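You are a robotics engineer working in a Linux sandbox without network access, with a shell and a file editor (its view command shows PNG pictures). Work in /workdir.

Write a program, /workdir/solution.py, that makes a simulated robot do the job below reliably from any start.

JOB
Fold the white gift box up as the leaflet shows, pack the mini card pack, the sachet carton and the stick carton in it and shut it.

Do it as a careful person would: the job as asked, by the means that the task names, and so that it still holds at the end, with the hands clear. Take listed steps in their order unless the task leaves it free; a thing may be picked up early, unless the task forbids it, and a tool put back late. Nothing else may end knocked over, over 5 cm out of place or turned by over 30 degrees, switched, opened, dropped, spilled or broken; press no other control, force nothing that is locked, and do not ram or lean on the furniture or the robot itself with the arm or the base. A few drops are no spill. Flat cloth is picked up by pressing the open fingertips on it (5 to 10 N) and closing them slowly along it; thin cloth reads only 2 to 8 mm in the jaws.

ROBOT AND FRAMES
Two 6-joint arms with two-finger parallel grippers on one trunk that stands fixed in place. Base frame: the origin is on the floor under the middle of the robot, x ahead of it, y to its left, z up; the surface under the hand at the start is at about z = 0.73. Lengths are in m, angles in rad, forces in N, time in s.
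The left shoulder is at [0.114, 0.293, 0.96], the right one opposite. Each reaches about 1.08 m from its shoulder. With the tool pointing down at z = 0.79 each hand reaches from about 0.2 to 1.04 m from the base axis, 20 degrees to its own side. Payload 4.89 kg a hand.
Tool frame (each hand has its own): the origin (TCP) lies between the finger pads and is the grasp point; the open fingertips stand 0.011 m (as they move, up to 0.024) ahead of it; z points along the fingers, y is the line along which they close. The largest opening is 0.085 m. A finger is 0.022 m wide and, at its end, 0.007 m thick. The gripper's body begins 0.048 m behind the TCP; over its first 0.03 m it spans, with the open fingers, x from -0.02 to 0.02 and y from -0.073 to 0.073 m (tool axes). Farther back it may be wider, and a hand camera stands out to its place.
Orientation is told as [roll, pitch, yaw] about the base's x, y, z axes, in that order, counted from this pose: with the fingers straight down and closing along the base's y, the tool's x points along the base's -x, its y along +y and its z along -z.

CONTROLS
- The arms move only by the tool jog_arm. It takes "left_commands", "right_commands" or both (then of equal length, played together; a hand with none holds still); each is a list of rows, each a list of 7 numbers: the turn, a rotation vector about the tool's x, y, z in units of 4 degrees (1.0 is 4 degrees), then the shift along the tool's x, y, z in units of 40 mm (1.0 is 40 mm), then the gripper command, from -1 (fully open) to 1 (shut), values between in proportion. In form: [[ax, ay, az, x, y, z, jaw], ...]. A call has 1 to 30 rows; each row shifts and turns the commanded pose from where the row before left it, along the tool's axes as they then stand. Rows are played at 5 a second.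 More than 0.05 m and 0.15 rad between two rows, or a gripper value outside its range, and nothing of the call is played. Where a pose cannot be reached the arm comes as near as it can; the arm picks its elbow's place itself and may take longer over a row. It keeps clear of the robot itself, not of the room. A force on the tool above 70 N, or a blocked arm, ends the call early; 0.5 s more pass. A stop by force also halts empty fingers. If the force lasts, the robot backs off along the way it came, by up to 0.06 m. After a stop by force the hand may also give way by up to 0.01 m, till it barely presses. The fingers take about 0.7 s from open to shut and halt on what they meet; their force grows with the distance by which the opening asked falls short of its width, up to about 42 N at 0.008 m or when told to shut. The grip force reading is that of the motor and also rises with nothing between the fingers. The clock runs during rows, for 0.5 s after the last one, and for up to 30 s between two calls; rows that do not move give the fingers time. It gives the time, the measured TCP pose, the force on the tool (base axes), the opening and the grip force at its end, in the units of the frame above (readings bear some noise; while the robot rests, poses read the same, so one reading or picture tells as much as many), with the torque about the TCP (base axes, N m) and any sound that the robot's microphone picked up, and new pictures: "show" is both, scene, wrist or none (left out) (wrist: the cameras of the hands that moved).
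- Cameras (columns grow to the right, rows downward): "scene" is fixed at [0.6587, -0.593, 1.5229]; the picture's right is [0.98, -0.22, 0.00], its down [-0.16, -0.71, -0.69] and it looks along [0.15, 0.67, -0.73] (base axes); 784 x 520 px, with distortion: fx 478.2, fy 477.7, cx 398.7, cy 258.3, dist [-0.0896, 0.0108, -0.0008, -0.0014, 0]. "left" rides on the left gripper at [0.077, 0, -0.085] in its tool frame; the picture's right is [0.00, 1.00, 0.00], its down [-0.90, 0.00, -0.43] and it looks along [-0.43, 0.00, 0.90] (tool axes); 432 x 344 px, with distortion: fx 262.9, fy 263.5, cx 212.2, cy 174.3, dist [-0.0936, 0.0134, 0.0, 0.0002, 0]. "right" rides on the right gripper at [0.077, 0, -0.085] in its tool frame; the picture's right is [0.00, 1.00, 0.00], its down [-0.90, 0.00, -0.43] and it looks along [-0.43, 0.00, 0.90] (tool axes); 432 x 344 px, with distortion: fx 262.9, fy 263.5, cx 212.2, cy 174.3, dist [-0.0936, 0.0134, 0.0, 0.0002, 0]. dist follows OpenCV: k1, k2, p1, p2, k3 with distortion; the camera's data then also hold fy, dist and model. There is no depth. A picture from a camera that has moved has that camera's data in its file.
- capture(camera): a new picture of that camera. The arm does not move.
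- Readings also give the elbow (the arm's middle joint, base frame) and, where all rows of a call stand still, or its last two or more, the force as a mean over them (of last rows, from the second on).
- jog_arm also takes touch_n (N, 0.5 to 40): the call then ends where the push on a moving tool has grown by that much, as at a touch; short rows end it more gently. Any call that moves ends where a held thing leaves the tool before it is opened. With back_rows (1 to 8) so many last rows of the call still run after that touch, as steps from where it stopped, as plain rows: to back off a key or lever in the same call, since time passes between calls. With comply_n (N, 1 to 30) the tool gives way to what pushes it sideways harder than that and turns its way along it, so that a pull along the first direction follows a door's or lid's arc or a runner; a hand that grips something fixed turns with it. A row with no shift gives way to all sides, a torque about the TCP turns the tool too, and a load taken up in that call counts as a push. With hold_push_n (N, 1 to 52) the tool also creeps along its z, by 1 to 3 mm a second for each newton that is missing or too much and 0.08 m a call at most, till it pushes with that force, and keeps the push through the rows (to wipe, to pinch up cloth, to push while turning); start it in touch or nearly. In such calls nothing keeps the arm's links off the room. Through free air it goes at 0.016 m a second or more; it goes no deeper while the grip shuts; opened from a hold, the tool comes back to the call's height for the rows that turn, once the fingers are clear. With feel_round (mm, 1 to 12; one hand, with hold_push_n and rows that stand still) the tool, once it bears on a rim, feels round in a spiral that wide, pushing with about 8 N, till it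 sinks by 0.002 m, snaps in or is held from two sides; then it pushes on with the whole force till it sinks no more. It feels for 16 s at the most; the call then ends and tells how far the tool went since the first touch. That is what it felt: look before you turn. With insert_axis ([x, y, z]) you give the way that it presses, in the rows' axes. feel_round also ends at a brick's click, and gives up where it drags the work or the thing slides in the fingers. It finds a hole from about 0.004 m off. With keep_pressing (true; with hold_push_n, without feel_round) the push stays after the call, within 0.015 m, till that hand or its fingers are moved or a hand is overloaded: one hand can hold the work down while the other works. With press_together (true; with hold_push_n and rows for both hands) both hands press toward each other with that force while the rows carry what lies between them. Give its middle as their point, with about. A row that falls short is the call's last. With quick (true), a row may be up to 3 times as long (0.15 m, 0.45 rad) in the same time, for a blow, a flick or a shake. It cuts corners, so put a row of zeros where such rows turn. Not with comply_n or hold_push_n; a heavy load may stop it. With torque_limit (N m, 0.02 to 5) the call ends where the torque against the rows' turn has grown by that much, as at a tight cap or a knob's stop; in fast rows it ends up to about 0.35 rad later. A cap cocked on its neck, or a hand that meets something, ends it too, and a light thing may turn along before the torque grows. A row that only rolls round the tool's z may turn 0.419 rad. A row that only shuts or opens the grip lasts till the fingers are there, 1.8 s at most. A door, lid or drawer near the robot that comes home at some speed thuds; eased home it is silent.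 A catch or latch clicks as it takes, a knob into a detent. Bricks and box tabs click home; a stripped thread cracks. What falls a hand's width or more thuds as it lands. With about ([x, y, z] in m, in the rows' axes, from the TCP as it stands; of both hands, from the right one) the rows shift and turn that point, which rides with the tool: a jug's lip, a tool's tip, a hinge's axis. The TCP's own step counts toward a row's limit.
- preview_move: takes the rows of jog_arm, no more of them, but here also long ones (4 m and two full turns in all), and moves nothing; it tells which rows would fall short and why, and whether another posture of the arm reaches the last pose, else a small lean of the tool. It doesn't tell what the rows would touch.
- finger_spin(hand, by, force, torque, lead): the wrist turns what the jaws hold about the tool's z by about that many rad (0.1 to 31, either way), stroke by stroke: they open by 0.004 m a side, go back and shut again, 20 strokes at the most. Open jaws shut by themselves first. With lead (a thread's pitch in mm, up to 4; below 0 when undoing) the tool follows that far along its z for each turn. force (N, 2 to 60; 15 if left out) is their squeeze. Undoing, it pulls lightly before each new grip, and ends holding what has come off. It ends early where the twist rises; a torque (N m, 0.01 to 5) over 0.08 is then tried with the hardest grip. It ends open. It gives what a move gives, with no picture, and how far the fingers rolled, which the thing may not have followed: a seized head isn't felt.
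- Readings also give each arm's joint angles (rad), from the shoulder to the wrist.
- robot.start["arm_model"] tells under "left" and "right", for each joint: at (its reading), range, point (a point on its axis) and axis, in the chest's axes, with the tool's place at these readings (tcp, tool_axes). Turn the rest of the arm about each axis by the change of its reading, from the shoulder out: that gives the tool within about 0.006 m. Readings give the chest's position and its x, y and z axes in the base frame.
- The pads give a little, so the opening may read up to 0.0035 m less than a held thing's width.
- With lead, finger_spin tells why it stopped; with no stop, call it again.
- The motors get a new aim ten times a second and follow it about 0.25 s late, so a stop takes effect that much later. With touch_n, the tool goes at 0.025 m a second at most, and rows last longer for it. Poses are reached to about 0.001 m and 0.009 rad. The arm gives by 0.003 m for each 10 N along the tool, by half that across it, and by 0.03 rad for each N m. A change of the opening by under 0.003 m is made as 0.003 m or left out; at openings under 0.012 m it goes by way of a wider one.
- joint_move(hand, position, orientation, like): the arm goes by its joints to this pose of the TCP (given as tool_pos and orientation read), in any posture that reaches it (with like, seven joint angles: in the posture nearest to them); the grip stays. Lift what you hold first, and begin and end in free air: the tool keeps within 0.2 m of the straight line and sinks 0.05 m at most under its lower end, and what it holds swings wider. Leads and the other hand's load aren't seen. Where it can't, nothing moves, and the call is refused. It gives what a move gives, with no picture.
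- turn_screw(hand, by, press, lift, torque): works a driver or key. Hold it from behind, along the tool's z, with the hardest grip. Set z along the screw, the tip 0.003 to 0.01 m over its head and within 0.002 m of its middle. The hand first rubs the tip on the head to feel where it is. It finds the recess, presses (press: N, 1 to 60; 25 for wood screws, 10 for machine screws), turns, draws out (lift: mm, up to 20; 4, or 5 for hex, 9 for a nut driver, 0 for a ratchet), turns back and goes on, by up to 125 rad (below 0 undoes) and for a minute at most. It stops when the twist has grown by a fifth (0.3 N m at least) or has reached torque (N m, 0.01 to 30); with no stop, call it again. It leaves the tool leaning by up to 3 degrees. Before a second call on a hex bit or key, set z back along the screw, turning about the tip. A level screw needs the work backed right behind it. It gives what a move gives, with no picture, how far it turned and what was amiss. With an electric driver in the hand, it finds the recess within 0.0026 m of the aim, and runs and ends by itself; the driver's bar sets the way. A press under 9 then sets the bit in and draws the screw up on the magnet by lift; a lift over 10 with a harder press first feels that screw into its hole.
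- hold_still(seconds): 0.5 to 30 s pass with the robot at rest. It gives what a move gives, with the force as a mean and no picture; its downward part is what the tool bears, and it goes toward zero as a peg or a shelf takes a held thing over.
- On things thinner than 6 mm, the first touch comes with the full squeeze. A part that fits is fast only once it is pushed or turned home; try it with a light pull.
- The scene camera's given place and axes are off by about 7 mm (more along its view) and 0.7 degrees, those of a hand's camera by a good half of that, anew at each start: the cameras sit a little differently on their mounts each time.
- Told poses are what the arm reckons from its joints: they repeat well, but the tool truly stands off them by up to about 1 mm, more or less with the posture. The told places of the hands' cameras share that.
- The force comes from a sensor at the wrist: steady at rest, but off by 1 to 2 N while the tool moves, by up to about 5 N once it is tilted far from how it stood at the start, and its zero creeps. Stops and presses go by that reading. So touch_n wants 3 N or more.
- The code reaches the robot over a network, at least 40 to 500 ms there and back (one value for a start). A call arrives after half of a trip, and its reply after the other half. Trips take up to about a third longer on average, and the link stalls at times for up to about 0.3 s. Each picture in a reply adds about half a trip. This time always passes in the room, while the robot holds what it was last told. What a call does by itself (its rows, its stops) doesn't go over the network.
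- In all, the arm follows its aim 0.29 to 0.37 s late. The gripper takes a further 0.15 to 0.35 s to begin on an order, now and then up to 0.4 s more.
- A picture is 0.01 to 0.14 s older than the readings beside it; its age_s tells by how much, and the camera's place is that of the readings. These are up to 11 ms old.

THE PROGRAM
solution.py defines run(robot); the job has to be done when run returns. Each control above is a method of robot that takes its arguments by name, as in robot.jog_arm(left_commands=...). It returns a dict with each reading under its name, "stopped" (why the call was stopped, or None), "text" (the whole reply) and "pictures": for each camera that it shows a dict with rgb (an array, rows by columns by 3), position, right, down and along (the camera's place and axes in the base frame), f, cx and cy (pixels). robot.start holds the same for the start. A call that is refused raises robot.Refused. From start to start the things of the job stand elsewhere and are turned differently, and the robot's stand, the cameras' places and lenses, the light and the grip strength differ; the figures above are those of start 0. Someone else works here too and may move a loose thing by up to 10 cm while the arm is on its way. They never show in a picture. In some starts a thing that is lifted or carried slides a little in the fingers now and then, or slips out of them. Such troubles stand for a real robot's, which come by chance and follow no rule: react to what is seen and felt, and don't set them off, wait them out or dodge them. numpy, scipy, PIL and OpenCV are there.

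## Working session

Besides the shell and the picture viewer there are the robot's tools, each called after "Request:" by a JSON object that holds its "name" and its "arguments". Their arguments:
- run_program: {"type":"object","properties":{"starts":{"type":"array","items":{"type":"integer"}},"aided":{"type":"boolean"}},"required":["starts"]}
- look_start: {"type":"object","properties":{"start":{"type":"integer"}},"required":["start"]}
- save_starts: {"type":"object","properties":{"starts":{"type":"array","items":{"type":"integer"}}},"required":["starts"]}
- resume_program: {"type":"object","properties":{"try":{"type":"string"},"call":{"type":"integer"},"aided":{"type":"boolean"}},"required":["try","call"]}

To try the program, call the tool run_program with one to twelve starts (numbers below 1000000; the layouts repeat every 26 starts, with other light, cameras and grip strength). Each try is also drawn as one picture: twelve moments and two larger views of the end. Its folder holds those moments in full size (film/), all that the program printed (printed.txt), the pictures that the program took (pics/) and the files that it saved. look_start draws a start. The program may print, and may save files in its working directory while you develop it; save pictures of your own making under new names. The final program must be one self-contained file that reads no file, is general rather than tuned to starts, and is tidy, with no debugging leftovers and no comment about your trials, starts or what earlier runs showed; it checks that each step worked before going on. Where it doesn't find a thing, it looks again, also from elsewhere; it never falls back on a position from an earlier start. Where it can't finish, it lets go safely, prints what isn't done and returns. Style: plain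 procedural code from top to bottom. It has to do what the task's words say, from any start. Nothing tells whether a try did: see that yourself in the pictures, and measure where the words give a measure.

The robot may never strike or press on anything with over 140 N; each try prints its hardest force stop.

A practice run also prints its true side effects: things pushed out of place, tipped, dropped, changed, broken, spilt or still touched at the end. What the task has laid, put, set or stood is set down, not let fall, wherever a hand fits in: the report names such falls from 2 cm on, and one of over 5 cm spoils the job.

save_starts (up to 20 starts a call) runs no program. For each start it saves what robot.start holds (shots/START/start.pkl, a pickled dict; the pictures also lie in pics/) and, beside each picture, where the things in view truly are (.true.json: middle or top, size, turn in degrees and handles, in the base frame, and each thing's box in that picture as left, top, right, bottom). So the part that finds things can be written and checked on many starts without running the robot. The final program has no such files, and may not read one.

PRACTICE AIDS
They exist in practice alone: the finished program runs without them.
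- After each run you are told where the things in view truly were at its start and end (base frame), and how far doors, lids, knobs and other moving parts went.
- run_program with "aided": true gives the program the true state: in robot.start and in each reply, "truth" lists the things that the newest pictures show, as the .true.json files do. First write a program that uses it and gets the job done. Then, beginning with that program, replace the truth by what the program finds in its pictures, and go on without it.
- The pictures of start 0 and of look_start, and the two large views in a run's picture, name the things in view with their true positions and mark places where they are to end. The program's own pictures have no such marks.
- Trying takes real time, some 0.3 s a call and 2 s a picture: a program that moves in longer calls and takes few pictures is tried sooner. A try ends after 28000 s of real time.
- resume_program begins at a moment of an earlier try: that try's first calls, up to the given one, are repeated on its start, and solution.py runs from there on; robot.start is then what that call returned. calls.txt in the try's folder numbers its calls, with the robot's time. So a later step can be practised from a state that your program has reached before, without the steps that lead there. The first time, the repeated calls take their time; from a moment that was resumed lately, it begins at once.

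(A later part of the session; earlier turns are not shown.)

View /workdir/runs/085_start7820/film.png

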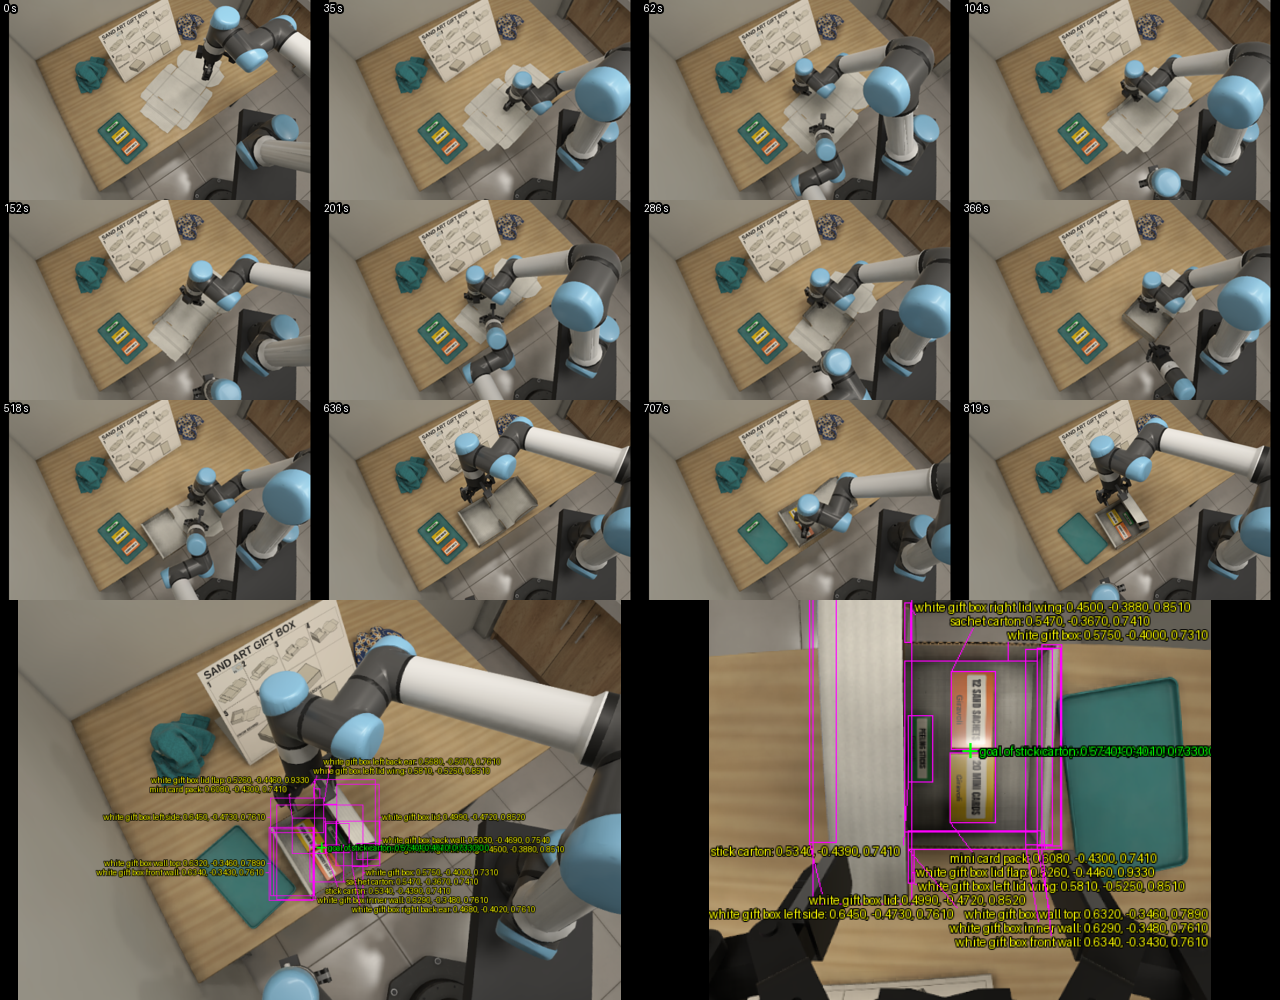

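```bash
cd /workdir && sed -n 310,352p runs/085_start7820/calls.txt | cut -c1-260; ls runs/085_start7820/film
```

```text
00_0s.png
01_35s.png
02_62s.png
03_104s.png
04_152s.png
05_201s.png
06_286s.png
07_366s.png
08_518s.png
09_636s.png
10_707s.png
11_819s.png
```

```bash
cd /workdir && wc runs/085_start7820/calls.txt; tail -45 runs/085_start7820/calls.txt | cut -c1-300; echo; tail -40 runs/085_start7822/calls.txt | cut -c1-300
```

```text
 299 1196 5863 runs/085_start7820/calls.txt
255 714.4 s capture
256 717.0 s jog_arm
257 721.1 s jog_arm
258 723.3 s jog_arm
259 727.8 s jog_arm
260 732.4 s jog_arm
261 734.3 s jog_arm
262 736.6 s jog_arm
263 736.7 s capture
264 739.5 s jog_arm
265 739.6 s capture
266 741.4 s jog_arm
267 741.5 s capture
268 744.3 s jog_arm
269 744.4 s capture
270 748.3 s jog_arm
271 752.2 s jog_arm
272 754.8 s jog_arm
273 756.3 s jog_arm
274 768.0 s jog_arm
275 774.1 s jog_arm
276 777.8 s jog_arm
277 779.3 s jog_arm
278 781.6 s jog_arm
279 783.1 s jog_arm
280 785.8 s jog_arm
281 787.0 s jog_arm
282 788.3 s jog_arm
283 789.4 s jog_arm
284 790.6 s jog_arm
285 791.8 s jog_arm
286 793.0 s jog_arm
287 794.1 s jog_arm
288 795.2 s jog_arm
289 796.3 s jog_arm
290 797.5 s jog_arm
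291 800.2 s jog_arm
292 802.5 s jog_arm
293 808.1 s hold_still
294 810.0 s jog_arm
295 811.8 s jog_arm
296 813.5 s jog_arm
297 816.2 s jog_arm
298 818.5 s jog_arm
299 818.6 s capture

306 802.2 s jog_arm
307 804.7 s jog_arm
308 804.7 s capture
309 807.7 s jog_arm
310 807.8 s capture
311 809.4 s jog_arm
312 809.4 s capture
313 812.4 s jog_arm
314 812.5 s capture
315 816.3 s jog_arm
316 821.0 s jog_arm
317 822.1 s jog_arm
318 824.6 s jog_arm
319 826.0 s jog_arm
320 837.8 s jog_arm
321 843.9 s jog_arm
322 847.4 s jog_arm
323 848.9 s jog_arm
324 851.2 s jog_arm
325 852.6 s jog_arm
326 855.2 s jog_arm
327 856.2 s jog_arm
328 857.5 s jog_arm
329 858.6 s jog_arm
330 859.7 s jog_arm
331 860.7 s jog_arm
332 861.8 s jog_arm
333 862.9 s jog_arm
334 863.9 s jog_arm
335 865.0 s jog_arm
336 866.0 s jog_arm
337 868.7 s jog_arm
338 871.0 s jog_arm
339 876.5 s hold_still
340 878.4 s jog_arm
341 880.1 s jog_arm
342 881.8 s jog_arm
343 884.4 s jog_arm
344 886.7 s jog_arm
345 886.7 s capture
```

```bash
cd /workdir && cat dev/p_move.py
```

```text
"""Fold the white gift box as the leaflet shows, pack the three items in it and shut it.

One hand holds the card down while the other folds. Creases spring back, so each
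panel is folded past its place and held there. After each step a jointed model of
the box is fitted to a hand camera's picture to see where it is and how it stands.
"""
import re

import cv2
import numpy as np
from scipy.optimize import least_squares
from scipy.spatial.transform import Rotation

# Box frame, in mm: origin under the middle of the base, +x toward the side
# that faces the robot, +y toward the lid, +z up from the table.
SIDE_X, EAR_Y, WALL_Y, WALL = 101.5, 78.2, 81.5, 58.2
LID_Y, FLAP_Y, WING_X = 139.7, 292.6, 97.0
WING, FLAP, STRIP, INNER = 49.4, 49.4, 6.9, 54.6
HALF = 1.5
TABLE_Z = 730.0
X, Y, Z = np.eye(3)
ARM_BASE = {"left": np.array([60.0, 420.0, 960.0]), "right": np.array([60.0, -420.0, 960.0])}
WRIST_OFFSET = 134.0  # of the wrist from the upright plane of the arm

SIDE_LIMITS, EAR_LIMITS = (82, 98), (83, 101)  # degrees at which the front wall can roll over them
EDGE_INSET = 60.0    # from the table's edge to the base's middle, so that the near side stands out
ELBOW_ROOM = 525.0   # that the left arm needs between the box and the table's left end
GRASP_REACH = 922.0  # from the shoulder, with the fingers about plumb
LANDING = 1.2        # mm a row at which a fingertip may meet the table
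FORK = 70.0          # opening of the hand that shuts the lid

# Length and width of each item, and where it goes in the box.
SIZES = {"mini card pack": (80.0, 52.0), "sachet carton": (85.0, 48.0), "stick carton": (75.0, 26.0)}
SLOTS = {"mini card pack": (-45.0, -4.0), "sachet carton": (43.0, -4.0), "stick carton": (0.0, 54.0)}
ITEM_HEIGHT, ITEM_TOP = 16.0, 19.5
# Grips to try in turn: across an item's width (1) or length (0), and how far from its middle.
GRIPS = ((1, 0.0), (1, 0.0), (0, 0.0), (1, 22.0), (1, -22.0))
# Colours as the logarithms of red and of blue over green, counted from the white card's.
# The last two only keep other things from being taken for an item or the tray.
TINTS = {"mini card pack": (0.15, -1.42), "sachet carton": (0.57, -0.83), "stick carton": (-0.87, -0.44),
         "tray": (-0.54, 0.02), "blue": (-0.27, 0.27), "violet": (0.5, 0.3)}

state = {}


class Unfinished(Exception):
    """A step cannot be completed."""


# ---------------------------------------------------------------- geometry

def turn(axis, degrees):
    return cv2.Rodrigues(np.asarray(axis, float) * np.radians(degrees))[0]


def heading(vector):
    return float(np.degrees(np.arctan2(vector[1], vector[0])))


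def unit(degrees):
    return np.array([np.cos(np.radians(degrees)), np.sin(np.radians(degrees)), 0.0])


def wrap(degrees, period=360.0):
    return (degrees + period / 2) % period - period / 2


def attitude(camera=0.0, toward=0.0, lean=0.0):
    """Tool axes: camera on the side `camera`, top leaning by `lean` to the side `toward`."""
    return turn(unit(toward + 90), lean) @ turn(Z, camera) @ np.diag([1.0, -1.0, -1.0])


def box_origin():
    return np.array([state["box"]["x"], state["box"]["y"], TABLE_Z])


def box_axes():
    return turn(Z, state["box"]["yaw"])


def set_box(origin, yaw):
    state["box"].update(x=origin[0], y=origin[1], yaw=yaw)


def to_world(point):
    return box_origin() + np.asarray(point, float) @ box_axes().T


def to_box(point):
    return (np.asarray(point, float) - box_origin()) @ box_axes()


def shoulder_side(hand):
    return heading(to_box(ARM_BASE[hand]))


def stretch(hand, point):
    """Level distance of a point from a shoulder."""
    return float(np.linalg.norm((point - ARM_BASE[hand])[:2]))


def table_side():
    """Direction from the robot into the table, and the one along its edge to the right."""
    return unit(state["inward"]), unit(state["inward"] - 90)


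def wall_lean(hand, point, axes):
    """Degrees that the left hand must lean to the right for its wrist to stay short of the table's left end."""
    wrist = to_world(point - 253 * axes[:, 2])
    bearing = np.radians(heading(wrist - ARM_BASE[hand]) - state["inward"])
    slant = bearing + np.arcsin(min(1.0, WRIST_OFFSET / stretch(hand, wrist)))
    extent = 194 * np.cos(slant) - 60 * np.sin(slant) - wrist @ table_side()[1]
    return max(0.0, extent + 6 - state["left end"]) / 3.5 if hand == "left" else 0.0


def off_wall(hand, point, axes):
    """The turn, in the box frame, that gives a hand that lean."""
    return turn(table_side()[0] @ box_axes(), wall_lean(hand, point, axes))


def tip_length(opening):
    """How far the fingertips stand ahead of the TCP."""
    return np.sqrt(57.5 ** 2 - (opening / 2 - 5.7) ** 2) - 33.0


def bulge(axes, direction):
    """How far the shut fingertips reach from their middle along a direction."""
    return 11 * abs(axes[:, 0] @ direction) + 6.5 * abs(axes[:, 1] @ direction)


# ---------------------------------------------------------------- motion

def measured(hand):
    reply = state["reply"]
    axes = Rotation.from_euler("xyz", reply[hand + "_orientation"]).as_matrix() @ np.diag([-1.0, 1.0, -1.0])
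    return 1000 * np.array(reply[hand + "_tool_pos"]), axes


def opening(hand):
    return 1000 * state["reply"][hand + "_grip_width"]


def fingertips(waypoint):
    place, axes, gap = waypoint
    return to_box(place + axes[:, 2] * tip_length(gap))


def tip(hand):
    return fingertips((*measured(hand), opening(hand)))


def force(hand):
    """Force on the tool in box axes, counted from its last rest in free air."""
    return (np.array(state["reply"][hand + "_force"]) - state[hand + "_zero"]) @ box_axes()


def settle(hand):
    """Take the present pose and force of a free hand as its reference."""
    state[hand] = measured(hand)
    state[hand + "_zero"] = np.array(state["reply"][hand + "_force"])


def at(point, axes, gap=0.0):
    """Waypoint with the middle of the fingertips at a point of the box frame."""
    axes = box_axes() @ axes
    return to_world(point) - axes[:, 2] * tip_length(gap), axes, gap


def shifted(hand, shift, gap=None):
    place, axes = state[hand]
    return place + box_axes() @ np.asarray(shift, float), axes, state[hand + "_gap"] if gap is None else gap


def lean_and_twist(hand, place, axes):
    """Split tool axes into a lean and a twist that never crosses the wrist's end stop."""
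    up = -axes[:, 2]
    lean = unit(heading(up) + 90) * np.arccos(np.clip(up[2], -1, 1))
    twist = heading(Rotation.from_rotvec(-lean).apply(axes[:, 0]))
    inward = ARM_BASE[hand] - place - 242 * up
    offset = np.degrees(np.arcsin(min(1.0, WRIST_OFFSET / np.hypot(*inward[:2]))))
    middle = heading(inward) + (offset if hand == "left" else -offset)
    return np.append(lean, middle + wrap(twist - middle)), middle


def plan(hand, waypoints, step):
    """Rows of jog_arm through the waypoints, with the pose after each row."""
    place, axes = state[hand]
    rows, poses = [], []
    for goal, goal_axes, gap in waypoints:
        begin = place
        first, first_middle = lean_and_twist(hand, place, axes)
        last, last_middle = lean_and_twist(hand, goal, goal_axes)
        last[3] += wrap(last_middle - first_middle) - (last_middle - first_middle)
        if Rotation.from_matrix(axes.T @ goal_axes).magnitude() < 0.6:
            last[3] = first[3] + wrap(last[3] - first[3])
        swing = np.linalg.norm(last[:3] - first[:3]) ** 2 + np.radians(last[3] - first[3]) ** 2
        count = max(1, int(np.ceil(max(np.linalg.norm(goal - begin) / step, np.sqrt(swing) / 0.125) - 1e-6)))
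        for share in np.arange(1, count + 1) / count:
            mix = first + share * (last - first)
            new_axes = Rotation.from_rotvec(mix[:3]).as_matrix() @ attitude(mix[3])
            new_place = begin + share * (goal - begin)
            spin = Rotation.from_matrix(axes.T @ new_axes).as_rotvec(degrees=True)
            rows.append([*(spin / 4), *(axes.T @ (new_place - place) / 40), np.clip(1 - gap / 42.5, -1, 1)])
            place, axes = new_place, new_axes
            poses.append((place, axes, gap))
    return [[float(value) for value in row] for row in rows], poses


def take_reply(reply):
    state["reply"] = reply
    state["clicked"] |= bool(re.search(r"heard:.*click", reply["text"]))


def move(hand, waypoints, step=45.0, rest=0, carrying=False, **options):
    """Play the waypoints; tells whether the move ran to its end."""
    rows, poses = plan(hand, waypoints, step)
    rows += [[0.0] * 6 + rows[-1][6:]] * rest
    state[hand + "_gap"] = waypoints[-1][2]
    for first in range(0, len(rows), 30):
        take_reply(state["robot"].jog_arm(**{hand + "_commands": rows[first:first + 30]}, **options))
        why = state["reply"]["stopped"]
        if why:
            state[hand] = measured(hand)
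            if "left the tool" not in why:
                return False
            if carrying:
                raise Unfinished("the item slipped out of the fingers")
            row = re.search(r"row (\d+)", why)
            done = first + (int(row.group(1)) - 1 if row else 0)
            return move(hand, poses[min(done, len(poses) - 1):], step * 1.01, rest, **options)
    state[hand] = measured(hand) if "hold_push_n" in options else poses[-1][:2]
    return True


def wait(seconds):
    take_reply(state["robot"].hold_still(seconds=seconds))


def push(hand, waypoints, limit, step=45.0, rest=0):
    """Move against the card, and stop where it resists more than a crease does."""
    if not move(hand, waypoints, step, rest, touch_n=limit):
        raise Unfinished(f"the card jammed against the {hand} hand")


def travel(hand, waypoints, step=45.0):
    """Move through free air and make sure that the hand got there."""
    for allowed in (2.5, 5.0):
        done = move(hand, waypoints, step, rest=1)
        settle(hand)
        waypoints = waypoints[-1:]
        place, axes = state[hand]
        askew = np.degrees(Rotation.from_matrix(axes.T @ waypoints[0][1]).magnitude())
        if not done:
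            break
        if np.linalg.norm(place - waypoints[0][0]) < allowed and askew < allowed / 1.5:
            return
    raise Unfinished(f"the {hand} hand did not reach its place")


def rise(hand, height=130.0):
    """Waypoint straight above the present one."""
    place, axes = state[hand]
    return shifted(hand, Z * max(0.0, height - to_box(place + 24 * axes[:, 2])[2]))


def go_over(hand, point, axes, gap=0.0, height=130.0):
    """Rise, cross over and come down to a point of the box frame."""
    travel(hand, [rise(hand, height), at((point[0], point[1], max(height, point[2])), axes, gap), at(point, axes, gap)])


def unpin(hand):
    """Lift a hand off the card and draw it back along its fingers."""
    move(hand, [shifted(hand, 12 * Z), shifted(hand, 12 * Z - 25 * state[hand][1][:, 2] @ box_axes())], step=12, rest=1)
    settle(hand)


def pin(hand, x, y, axes, load=22.0, height=2 * HALF):
    """Hold the card down with shut fingertips until the hand is moved again."""
    level = height + bulge(axes, Z)
    state["pinning"] = hand
    go_over(hand, (x, y, level + 5), axes)
    move(hand, [at((x, y, level - 8 - 25 * (1 + axes[2, 2])), axes)], step=2 * LANDING)
    move(hand, [shifted(hand, 0 * Z)], rest=3, hold_push_n=load, keep_pressing=True)
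    note("pin", hand, None)
    set_box(to_world(0.85 * (tip(hand) - (x, y, 0))), state["box"]["yaw"])
    if force(hand)[2] < 0.5 * load or tip(hand)[2] > level + 5:
        raise Unfinished("the card could not be held down")


def leaning_left(lean, toward=-45.0):
    """Axes for the left hand that lean to the near front, camera up and clear of the wrist's stop."""
    return attitude(min(toward + 180, shoulder_side("left") + 165), toward, lean)


def stow(hand):
    """Take a hand back in front of its own shoulder."""
    direction = state["inward"] - 15
    home = ARM_BASE[hand] + 380 * unit(direction)
    if np.linalg.norm(measured(hand)[0] - home) > 10:
        travel(hand, [rise(hand), (home, attitude(direction + 180), state[hand + "_gap"])])


def clear_hands():
    """Lift both hands off the work, the holding one last, and take the left one aside."""
    for hand in sorted(ARM_BASE, key=lambda name: name == state.get("pinning")):
        if tip(hand)[2] > 140:
            continue
        unpin(hand)
        point, axes = np.array([250, -220, 150]), attitude(shoulder_side(hand))
        aside = [at(point, off_wall(hand, point, axes) @ axes)] if hand == "left" else []
        travel(hand, [rise(hand, 150), *aside])
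```

```bash
cd /workdir && cat dev/p_run.py dev/harness.py dev/mk dev/final dev/ALL; cat dev/mont.py
```

```text
# ---------------------------------------------------------------- the job

STEPS = [("finding the blank", survey), ("folding up the sides", fold_sides), ("folding in the ears", fold_ears),
         ("locking the front wall", fold_front), ("folding the wings and the flap", fold_lid_panels),
         ("raising the lid", lift_lid), ("packing the three items", pack), ("shutting the lid", shut_box)]


def begin(robot):
    state.clear()
    state.update(robot=robot, reply=robot.start, inward=0.0, station=None, white={}, clicked=False,
                 box=dict.fromkeys(["x", "y", "yaw", *PANELS], 0.0))
    for hand in ARM_BASE:
        settle(hand)
        state[hand + "_gap"] = min(85.0, opening(hand))


def withdraw(robot):
    """Let go with each hand that is still down at the work, and lift it."""
    for hand in ARM_BASE:
        try:
            settle(hand)
            if tip(hand)[2] < 125:
                if opening(hand) > state[hand + "_gap"] + 2:
                    move(hand, [shifted(hand, 0 * Z, min(85.0, opening(hand) + 10))], rest=3)
                unpin(hand)
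                move(hand, [rise(hand, 180)], step=15, touch_n=15)
        except robot.Refused as trouble:
            print(f"The {hand} hand could not be lifted:", trouble)


def run(robot):
    begin(robot)
    for number, (_, step) in enumerate(STEPS):
        try:
            step()
        except (Unfinished, robot.Refused) as trouble:
            print("Stopped:", trouble)
            print("Not done:", ", ".join(name for name, _ in STEPS[number:]))
            withdraw(robot)
            return
    print("The box is folded, packed and shut.")
# ---- DEV
import sys,pickle,traceback,time,builtins
np.set_printoptions(precision=1,suppress=True,linewidth=200)
LOG=open('log.txt','w'); FITS=[]
def log(*a): builtins.print(*a,file=LOG,flush=True)
def print(*a): log('PRINT',*a)
NAMES={'side':'side','ear':'ear'}
def mine(k): return k.replace('right','near').replace('left','far').replace('lid wing','wing').replace('lid flap','flap')
def short(k): return ''.join(w[0] for w in k.split()) if k not in('flap','far wing') else {'flap':'fl','far wing':'fwg'}[k]
REF={'':(0,0),'near side':(130.6,0),'far side':(-130.6,0),'lid':(0,216.3),'back wall':(0,110.8),'front wall':(0,-110.7),'flap':(0,317.3),'inner wall':(0,-174.9)}
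def things(r):
    t=r.get('truth') or []
    if isinstance(t,dict): t=t['things']
    return {mine(x['name'].replace('white gift box','').strip()):x for x in t}
def angles(r): return ' '.join(short(k)+':%.0f'%v['now'] for k,v in things(r).items() if 'now' in v and abs(v['now'])>0.9)
def truth_pose(T):
    A=[];B=[]
    if '' not in T: return None
    for k,v in REF.items():
        if k in T and abs(T[k].get('now',0))<1 and T[k]['centre'][2]<0.7325: A.append(v);B.append(T[k]['centre'][:2])
    if len(A)<2: return np.r_[np.array(T['']['centre'][:2])*1000,730],T['']['yaw']
    A=np.array(A,float);B=np.array(B)*1000
    yaw=np.degrees(np.angle(np.sum(((B-B.mean(0))@[1,1j])*np.conj((A-A.mean(0))@[1,1j]))))
    return np.r_[B.mean(0)-turn(Z,yaw)[:2,:2]@A.mean(0),730],yaw
def peek():
    h=state['robot']; return h.jog_arm(left_commands=[[0]*6+[float(np.clip(1-state['left_gap']/42.5,-1,1))]],right_commands=[[0]*6+[float(np.clip(1-state['right_gap']/42.5,-1,1))]],show='both')
def snap(camera):
    r=state['robot'].capture(camera=camera); v=as_view(camera,r['pictures'][camera]); v['T']=things(r); return v
def slim(v): return {**{k:x for k,x in v.items() if k!='shades'},'rgb':v['rgb'].astype(np.uint8)}
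def versus(T,m,panels=()):
    p=truth_pose(T); o=''
    if p: o='err %s %.1f'%((((m['x'],m['y'],730)-p[0])@turn(Z,m['yaw']))[:2],wrap(m['yaw']-p[1]))
    for k in PANELS:
        t=T.get(k,{}).get('now')
        if k in panels or (t is not None and abs(t-m[k])>5): o+=' %s:%.0f/%s'%(short(k),m[k],'?' if t is None else '%.0f'%t)
    return o
def keep(*a): FITS.append(a); pickle.dump(a,open('fit%03d.pkl'%len(FITS),'wb')); return len(FITS)
def note(tag,hand,cam='scene'):
    r=state['reply']
    if hand is None:
        b=state['box']
        if tag=='fit':
            v,panels,m=cam; n=keep(tag,slim(v),panels,dict(b),m)
            log(f" fit{n} t{r['time']:.0f} moved",to_box((m['x'],m['y'],730))[:2],'%.1f'%wrap(m['yaw']-b['yaw']),'sh%.2f'%share_seen(v,m),versus(v.get('T',{}),m,panels))
        elif tag=='survey':
            n=keep(tag,[slim(v) for v in cam],dict(b)); log(f' survey{n}',box_origin()[:2],'%.0f'%b['yaw'],np.round([share_seen(v,b) for v in cam],2).tolist(),versus(cam[0].get('T',{}),b))
        elif tag=='item':
            name,f,v=cam; t=v.get('T',{}).get(name)
            if not f or f[2]>16:
                if t and in_sight(v,project(v,1000*np.array(t['centre']))) and sys._getframe(2).f_code.co_name!='is_packed': log(' item',name[:4],v['camera'][0],'none',keep(tag,slim(v),name,dict(b)))
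                return
            if not any(x[0]=='item' and np.array_equal(x[1]['place'],v['place']) and v['camera']!='scene' for x in FITS[-1:]): keep(tag,slim(v),name,dict(b))
            log(f' item{len(FITS)}',name[:4],v['camera'][0],to_box(f[0])[:2].round(),'r%.1f'%f[2],*(['err',(f[0]-1000*np.array(t['centre']))[:2],'%.0f'%wrap(f[1]-t['yaw'],180),'z%.0f'%(t['centre'][2]*1000)] if t else []))
        elif tag=='amiss':
            if cam: log(' AMISS',cam)
        else: log(' '+tag,np.round(cam,2).tolist())
        return
    e=(measured(hand)[0]-state[hand][0])@box_axes(); a=''
    if cam and VERB: a=angles(state['robot'].capture(camera=hand))
    if VERB or tag in QUIET: log(f"{tag} {hand[0]} t{r['time']:.0f}",tip(hand).round(),'e',e,'F',force(hand).round(),'w%.1f'%opening(hand),a)
QUIET={'grasp','set','seat','pinch'}
_move=move
def move(hand,waypoints,*a,**k):
    ok=_move(hand,waypoints,*a,**k); r=state['reply']
    snd=[l[:80] for l in r['text'].split('\n') if 'sound' in l or 'heard' in l]
    if snd: log('   ',*snd)
    if not ok: log('   stop',hand[0],tip(hand).round(),'F',force(hand).round(),r['stopped'][:70])
    return ok
_travel=travel
def travel(hand,waypoints,*a,**k):
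    try: _travel(hand,waypoints,*a,**k)
    except Unfinished:
        log('   MISS',[f.name for f in traceback.extract_stack()[-4:-1]],fingertips(waypoints[-1]).round(),'got',tip(hand).round(),'%.0f'%np.degrees(Rotation.from_matrix(state[hand][1].T@waypoints[-1][1]).magnitude()),'q',np.degrees(state['reply'][hand+'_joint angles']).round()); raise
def run(robot):
    robot_start=robot.start; t0=time.time()
    begin(robot); state.update(pickle.loads(SAVED) if SAVED else {})
    if 'table' in state: state['inward'],state['edge']=state['table']; state.setdefault('left end',795.)
    try:
        for s in STAGES:
            log('==',s,'t%.0f'%state['reply']['time'],time.strftime('%H:%M:%S'),'cpu%.0f'%time.process_time()); globals()[s]()
            wait(0.5); r=state['reply']
            pickle.dump((r['time'],{k:v for k,v in state.items() if k not in('robot','reply')}),open(s+'.pkl','wb'))
        log('DONE t%.0f'%r['time'],time.strftime('%H:%M:%S'))
    except Exception as e:
        log('FAIL',repr(e)[:200],[f'{f.name}:{f.lineno}' for f in traceback.extract_tb(e.__traceback__)][1:])
        for h in('left','right'): log(h,tip(h),'e',(measured(h)[0]-state[h][0])@box_axes(),'F',force(h),'q',np.degrees(state['reply'][h+'_joint angles']).round())
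        log(state['reply']['text'][:200].split('\n')[0]); log(angles(peek()))
#!/usr/bin/env python
"dev/mk stage1,stage2 [run_no after_stage] [v=N]"
import sys,glob,pickle,os
os.chdir('/workdir')
a=[x for x in sys.argv[1:] if '=' not in x]; o=dict(x.split('=') for x in sys.argv[1:] if '=' in x)
parts=[p for p in('move','see','fold','pack','lid','run') if os.path.exists(f'dev/p_{p}.py') and p not in o.get('skip','')]
s='\n'.join(open(f'dev/p_{p}.py').read() for p in parts); saved=None
if len(a)>1:
    d=glob.glob(f'runs/{int(a[1]):03d}_start'+o.get('s','*'))[0]; t,st=pickle.load(open(f'{d}/{a[2]}.pkl','rb')); saved=pickle.dumps(st)
    c=[l.split() for l in open(d+'/calls.txt')]; n=min(c,key=lambda l:(round(abs(float(l[1])-t),1),l[3]=='capture'))
    print('resume',os.path.basename(d),n)
s+=f"\nVERB={o.get('v',1)}\nSAVED={saved!r}\nSTAGES={a[0].split(',')!r}\n"+open('dev/harness.py').read()
if os.path.exists('dev/extra.py'): s+=open('dev/extra.py').read()
open('solution.py','w').write(s); compile(s,'s','exec')
#!/usr/bin/env python
"build the clean solution.py"
import re,os
os.chdir('/workdir')
s='\n\n'.join(open(f'dev/p_{p}.py').read() for p in('move','see','fold','pack','lid','run'))
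s=re.sub(r'^ +note\(.*\)\n','',s,flags=re.M)
assert 'note(' not in s
compile(s,'s','exec'); open('solution.py','w').write(s); print(len(s.split('\n')),'lines; longest',max(map(len,s.split('\n'))))
survey,fold_sides,fold_ears,fold_front,fold_lid_panels,lift_lid,pack,shut_box
import sys,cv2,numpy as np
def mont(files,cols,w,out):
    ims=[]
    for f in files:
        im=cv2.imread(f) if isinstance(f,str) else f
        h=int(im.shape[0]*w/im.shape[1]); im=cv2.resize(im,(w,h),interpolation=cv2.INTER_AREA if w<im.shape[1] else cv2.INTER_CUBIC)
        if isinstance(f,str): cv2.putText(im,'/'.join(f.split('/')[-3:]),(3,12),0,0.4,(0,255,255),1)
        ims.append(im)
    H=max(i.shape[0] for i in ims)
    ims=[np.pad(i,((0,H-i.shape[0]),(0,0),(0,0))) for i in ims]
    while len(ims)%cols: ims.append(np.zeros_like(ims[0]))
    cv2.imwrite(out,np.vstack([np.hstack(ims[i:i+cols]) for i in range(0,len(ims),cols)]))
if __name__=='__main__':
    mont(sys.argv[4:],int(sys.argv[2]),int(sys.argv[3]),sys.argv[1])
```

```bash
cd /workdir && cat dev/p_fold.py
```

```text
# ---------------------------------------------------------------- folding

def flap_path(hinge, outward, length, axes, angles, depth, squeeze=0.0):
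    """Fingertip waypoints that turn a flap about a level hinge through the given angles.

    The finger's face bears on the flap's edge, `depth` from its tip, until the flap
    passes the finger's own slope; from there the fingertip bears on the flap's back.
    """
    across = np.cross(outward, Z)
    along = axes[:, 2] - across * (axes[:, 2] @ across)
    along /= np.linalg.norm(along)
    face = np.cross(across, along) * np.sign(np.cross(across, along) @ (Z - outward))
    waypoints = []
    for angle, deep, extra in zip(*np.broadcast_arrays(angles, depth, squeeze)):
        cos, sin = np.cos(np.radians(angle)), np.sin(np.radians(angle))
        radial, ahead = cos * outward + sin * Z, cos * Z - sin * outward
        edge = hinge + length * radial - HALF * ahead
        if radial @ face < 0:
            point = edge + deep * along + face * (extra - bulge(axes, face))
        else:
            point = edge - deep * radial + ahead * (extra - bulge(axes, ahead))
        waypoints.append(at(point, axes))
    return waypoints


def prise_up(hinge, outward, length, axes):
    """Lift a flap that lies flat on the table by pressing a fingertip against its edge; gives the hinge as felt."""
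    foot = hinge * (1, 1, 0) + outward * bulge(axes, outward)
    go_over("right", foot + outward * (length + 7) + 5 * Z, axes)
    push("right", [at(foot + outward * (length + 7) - 2.5 * Z, axes)], 35, step=LANDING, rest=1)
    radius = length - 3
    for _ in range(5):
        move("right", [at(foot + outward * radius - 2.5 * Z, axes)], step=3, rest=1)
        pressure = force("right") @ outward
        note("edge", "right", None)
        if pressure > 7:
            break
        radius -= 2.5 if pressure < 3.5 else 1.5
    else:
        raise Unfinished("no edge was felt")
    radius += (pressure - 10) / 2.8
    arc = [radius * (np.cos(angle) * outward + np.sin(angle) * Z) - (1 + 3 * angle ** 2) * Z
           for angle in np.linspace(0.035, 0.87, 17)]
    move("right", [at(foot + point, axes) for point in arc])
    note("prised", "right")
    move("right", [at(foot + outward * (radius + 15) + height * Z, axes) for height in (arc[-1][2], 4)])
    return hinge + outward * (radius + 4 - length)


def fold_from_table(name, hinge, outward, length, axes, goal):
    """With the right hand, prise a panel off the table, fold it past its place and hold it till the crease has set."""
    angles = np.append(np.arange(20.0, goal, 6.0), goal)
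    depth = np.interp(angles, [45, 85, 130], [0.25 * length, 0.28 * length, 0.34 * length])
    # The edge bears on the finger's shank, which is thicker than its tip.
    squeeze = np.interp(angles, [30, 60, 90, 138], [-3.0, -4.5, -4.5, 1.0])
    if state["box"][name] < 18:
        hinge = prise_up(hinge, outward, length, axes)
    else:
        go_over("right", hinge + (length + 22) * outward + 4 * Z, axes)
    push("right", flap_path(hinge, outward, length, axes, angles, depth, squeeze), 30)
    wait(6)
    note("folded", "right")
    move("right", flap_path(hinge, outward, length, axes, np.arange(goal - 15, 0.4 * goal - 15, -15.0), 0.3 * length))


def fold_from_below(hinge, length, axes, goal):
    """With the left hand, do the same with a panel that stands out over the table's edge."""
    angles = np.append(np.arange(0.0, goal, 6.0), goal)
    path = flap_path(hinge, X, length, axes, angles, 0.3 * length, np.interp(angles, [0, 6], [-6, 1.0]))
    go_over("left", fingertips(path[0]) + 32 * X, axes)
    move("left", path)
    wait(6)
    note("folded", "left")
    move("left", flap_path(hinge, X, length, axes, np.arange(goal - 15, 0.4 * goal - 15, -15.0), 0.3 * length))


def slide_box(allowed):
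    """Unless the box is within `allowed` of its station, pinch the far side and slide it there."""
    origin, yaw = state["station"]
    axes, grip = attitude(90), np.array([-SIDE_X, 20, 38])
    for allowed in (allowed, 8, 8, 12):
        if np.linalg.norm(box_origin() - origin) < allowed and abs(wrap(state["box"]["yaw"] - yaw)) < allowed / 3:
            return
        go_over("right", grip, axes, 50)
        move("right", [at(grip, axes, 25), at(grip, axes)], rest=3)
        note("pinched", "right", None)
        begin, begin_yaw, path = box_origin(), state["box"]["yaw"], []
        for share in np.linspace(0.1, 1, 10):
            set_box(begin + share * (origin - begin), begin_yaw + share * wrap(yaw - begin_yaw))
            path.append(at(grip, axes))
        move("right", path, step=20, rest=1)
        move("right", [shifted("right", 0 * X, 50)], rest=3)
        locate(y=20)
    raise Unfinished("the box could not be slid to its place")


def place_box(inset, leftward, yaw):
    state["station"] = choose_station(inset, leftward, yaw), yaw
    slide_box(4)


def carry_out(step, limits, y=0.0):
    """Do a step, then measure the named panels' angles; do it over, a little harder, while one is out of its limits."""
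    folded = {name: sum(limit) / 2 for name, limit in limits.items()}
    sprung = {name: 0.6 * angle for name, angle in folded.items()}
    for attempt in range(3):
        if state["station"]:
            slide_box(10)
        try:
            step(attempt)
        except Unfinished as trouble:
            print("Trouble:", trouble)
        clear_hands()
        locate(*limits, y=y, guesses=(folded, sprung, {}))
        amiss = [name for name, (low, high) in limits.items() if not low <= state["box"][name] <= high]
        note("amiss", None, amiss)
        if not amiss:
            return
    raise Unfinished("not in place: " + ", ".join(amiss))


def drag_to_edge():
    """Draw the blank to the table's edge under two fingertips."""
    for _ in range(7):
        way = (choose_station(100, 0, state["box"]["yaw"]) - box_origin()) @ box_axes()
        if np.linalg.norm(way) < 18:
            return
        stroke = way * min(1.4, 240 / np.linalg.norm(way))
        start = 70 * table_side()[1] @ box_axes() - 0.15 * stroke
        while stretch("right", to_world(start)) > 895 and start[1] < 240:
            start += 5 * Y
        go_over("right", start + 9 * Z, attitude(0), 85, height=90)
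        move("right", [at(start - 2 * Z, attitude(0), 85)], step=LANDING)
        move("right", [at(start + stroke - 2 * Z, attitude(0), 85)], step=15)
        set_box(to_world(0.66 * stroke), state["box"]["yaw"])
        locate()
    raise Unfinished("the blank could not be drawn to the table's edge")


def fold_far_side(attempt):
    travel("right", [rise("right"), at((-175, 15, 130), attitude(90))])
    pin("left", 35, -45, leaning_left(33, shoulder_side("left") - 15))
    fold_from_table("far side", np.array([-SIDE_X, 15, HALF]), -X, WALL, attitude(90, 0, 2), 157 + 5 * attempt)


def fold_near_side(attempt):
    pin("right", -35, 35, attitude(90))
    fold_from_below(np.array([SIDE_X, -35, HALF]), WALL, attitude(-52, -52, 42), 164 + 5 * attempt)


def fold_sides():
    drag_to_edge()
    carry_out(fold_far_side, {"far side": SIDE_LIMITS, "far front ear": (-60, 20), "far back ear": (-60, 20)})
    place_box(EDGE_INSET, 0, working_yaw())
    carry_out(fold_near_side, {"near side": SIDE_LIMITS, "near front ear": (-60, 20), "near back ear": (-60, 20)})


def fold_ear(hand, sx, sy, axes, goal, lean=0.0):
    """Sweep an ear in with shut fingers that at first lean back; pushed high up, it would dig into the wall below."""
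    poses = []
    for angle in np.linspace(-56, goal, 17):
        cos, sin = np.cos(np.radians(angle)), np.sin(np.radians(angle))
        radial, ahead = np.array([-sx * sin, sy * cos, 0]), np.array([-sx * cos, -sy * sin, 0])
        back = lean * np.interp(angle, [-56, 10, 65, 120], [0.5, 1, 1, 0])
        leaned = turn(unit(heading((sx, sy)) + 90), back) @ axes
        overhang = max(0.0, 30 * (leaned[:, 2] @ ahead) / leaned[2, 2])
        reach = np.interp(angle, [45, 100], [49, 42]) * radial - ahead * (HALF + bulge(leaned, ahead) + overhang)
        poses.append((reach + (sx * SIDE_X, sy * EAR_Y, 26 - 0.4 * back), leaned))
    go_over(hand, *poses[0], height=90)
    if not move(hand, [at(*pose) for pose in poses], touch_n=14):
        raise Unfinished("an ear stuck")
    wait(4)
    note("ear", hand)
    move(hand, [at(*pose) for pose in poses[:7:-2]] + [at(poses[8][0] + 60 * Z, poses[8][1])])


def straighten_side(hand, sx, axes):
    """Push a side upright again; it sags while its ears are folded."""
    hinge = np.array([sx * SIDE_X, -15, HALF])
    path = flap_path(hinge, sx * X, WALL, axes, [52.0, 66.0, 80.0, 99.0], 12.0)
    go_over(hand, fingertips(path[0]), axes, height=80)
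    move(hand, path[1:], step=2.5, touch_n=5)
    note("straight", hand)
    move(hand, path[:1])


def fold_three_ears(attempt):
    travel("right", [rise("right"), at((-140, -110, 130), attitude(90))])
    pin("left", 28, -50, leaning_left(35), 26)
    for name, sx, sy in (("far front ear", -1, -1), ("far back ear", -1, 1), ("near back ear", 1, 1)):
        if state["box"][name] < EAR_LIMITS[0]:
            room = stretch("right", to_world((150 * sx, 100 * sy, 0)))
            lean = np.interp(room, [340, 490, 800, 920], [0, 28, 28, 0])
            fold_ear("right", sx, sy, attitude(90 + 45 * sx * sy), 160 + 4 * attempt, lean)
    straighten_side("right", -1, attitude(90))


def fold_last_ear(attempt):
    pin("right", -30, 40, attitude(90, 150, 8), 26)
    if state["box"]["near side"] < 72:
        straighten_side("left", 1, attitude(-50, -50, 45))
    if state["box"]["near front ear"] < EAR_LIMITS[0]:
        fold_ear("left", 1, -1, attitude(shoulder_side("left") + 165, -70, 28), 158 + 4 * attempt)
    straighten_side("left", 1, attitude(-50, -50, 45))


def fold_ears():
    """The right hand cannot work close to its shoulder, so the box may have to go farther in for a while."""
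    cramped = 305 - stretch("right", to_world((150, 100, 0)))
    if cramped > 0:
        place_box(EDGE_INSET + 10 + cramped, 0, working_yaw())
    carry_out(fold_three_ears, {"near side": (60, 100), "far side": SIDE_LIMITS, "far front ear": EAR_LIMITS,
                                "far back ear": EAR_LIMITS, "near back ear": EAR_LIMITS})
    if cramped > 0:
        place_box(EDGE_INSET, 0, working_yaw())
    carry_out(fold_last_ear, {"near side": SIDE_LIMITS, "near front ear": EAR_LIMITS})


def lift_from_below(points, axes):
    """Slip the left fingertips under a panel beside the table's edge, raise it through the points and let it back."""
    go_over("left", points[0] + (48, 0, -8), axes, height=90)
    if not move("left", [at(points[0] - 8 * Z, axes)], step=5, touch_n=8):
        move("left", [shifted("left", 50 * X)])
        raise Unfinished("the fingers did not get under the card")
    move("left", [at(point, axes) for point in points], rest=8)
    note("lifted", "left")
    move("left", [at(point, axes) for point in points[:3:-2]] + [at(points[4] + 50 * X, axes)])


def raise_front():
    axes = attitude(-25, -25, 50)
    hinge = np.array([0, -WALL_Y, HALF])
    points = []
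    for angle in np.radians(np.arange(0, 91, 7.5)):
        radial, ahead = np.cos(angle) * -Y + np.sin(angle) * Z, np.cos(angle) * Z + np.sin(angle) * Y
        under = 15 * np.cos(angle) + HALF + bulge(axes, ahead)
        points.append(hinge + 88 * X + np.interp(angle, [0, 1.57], [85, 48]) * radial - under * ahead)
    lift_from_below(points, axes)


def straddle(outer, inner, lean=21.0):
    """Tip middle, axes and opening that put the left fingertips on two (y, z) points."""
    span = np.subtract(inner, outer)
    pitch = np.degrees(np.arctan2(span[1], span[0]))
    middle = np.append(30.0, np.add(inner, outer) / 2) + turn(X, pitch) @ Z * 11 * np.sin(np.radians(lean))
    return middle, turn(X, pitch) @ attitude(0, 0, lean), float(np.linalg.norm(span))


def roll_front():
    """One finger stands the front wall up while the other rolls the inner wall over the ears."""
    path = []
    for angle in np.arange(0.0, 166.0, 7.5):
        half, full = np.radians(angle / 2), np.radians(angle)
        radial = np.array([np.sin(full), np.cos(full)])
        reach = np.interp(angle, [90, 135, 150], [41, 52, 64])
        inner = (np.array([-WALL_Y, WALL + HALF]) + STRIP * np.array([np.sin(half), np.cos(half)])
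                 + (min(reach, INNER), reach) * radial + HALF * np.array([-radial[1], radial[0]]))
        inner[1] = max(inner[1], np.interp(angle, [160, 180], [5.5, 8.5]))
        outer = np.array([min(-WALL_Y - HALF, inner[0] - np.interp(angle, [0, 45, 90], [38, 33, 0])), 0.0])
        pitch = np.interp(angle, [0, 45, 90, 130], [55, 55, 22, 0])
        outer[1] = inner[1] - (inner[0] - outer[0]) * np.tan(np.radians(pitch))
        path.append(straddle(outer, inner))
    first, axes, gap = path[0]
    start = first + (0, -92, -34)
    travel("left", [at(start + (90, -10, 10), axes, gap), at(start, axes, gap)])
    move("left", [at(first + (0, -45, -8), axes, gap), at(first, axes, gap)], step=10, rest=1)
    move("left", [at(*pose) for pose in path[1:17]], step=5, rest=1)
    move("left", [at(*pose) for pose in path[17:]], step=2.5, rest=1)


def seat_tabs():
    """Pinch the double wall at its foot, then press its top down till the tabs click into their slots."""
    foot, pinching, _ = straddle((-WALL_Y - HALF, 8.5), (-WALL_Y + STRIP + HALF, 8.5))
    pressing = attitude(0, 0, 15)
    top = np.array([25, -WALL_Y + 5, WALL + 2 * HALF + bulge(pressing, Z)])
    for attempt in range(3):
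        if attempt:
            travel("left", [rise("left", 85), at(foot + 70 * Z, pinching, 60)])
            push("left", [at(foot, pinching, 60)], 15, step=5)
        move("left", [at(foot, pinching, 0)], step=2, rest=8)
        for _ in range(4):
            if opening("left") < STRIP + 2 * HALF + 0.5:
                break
            wait(1.5)
        note("pinch", "left")
        move("left", [at(foot, pinching, 40)], rest=3)
        travel("left", [rise("left", 85), at(top + 12 * Z, pressing)])
        move("left", [at(top - 7 * Z, pressing)], step=4)
        move("left", [shifted("left", 0 * Z)], rest=8, hold_push_n=26 + 4 * attempt)
        note("seat", "left")
        if state["clicked"] or abs(tip("left")[2] - top[2]) > 8:
            return


def lock_front(attempt):
    pin("right", -30, 40, attitude(90, 150, 8), 26)
    state["clicked"] = False
    if state["box"]["front wall"] < 30:
        raise_front()
    roll_front()
    seat_tabs()


def fold_front():
    carry_out(lock_front, {"front wall": (85, 95), "wall top": (82, 90), "inner wall": (90, 98)})
    if not state["clicked"]:
        raise Unfinished("the tabs did not click into their slots")
```

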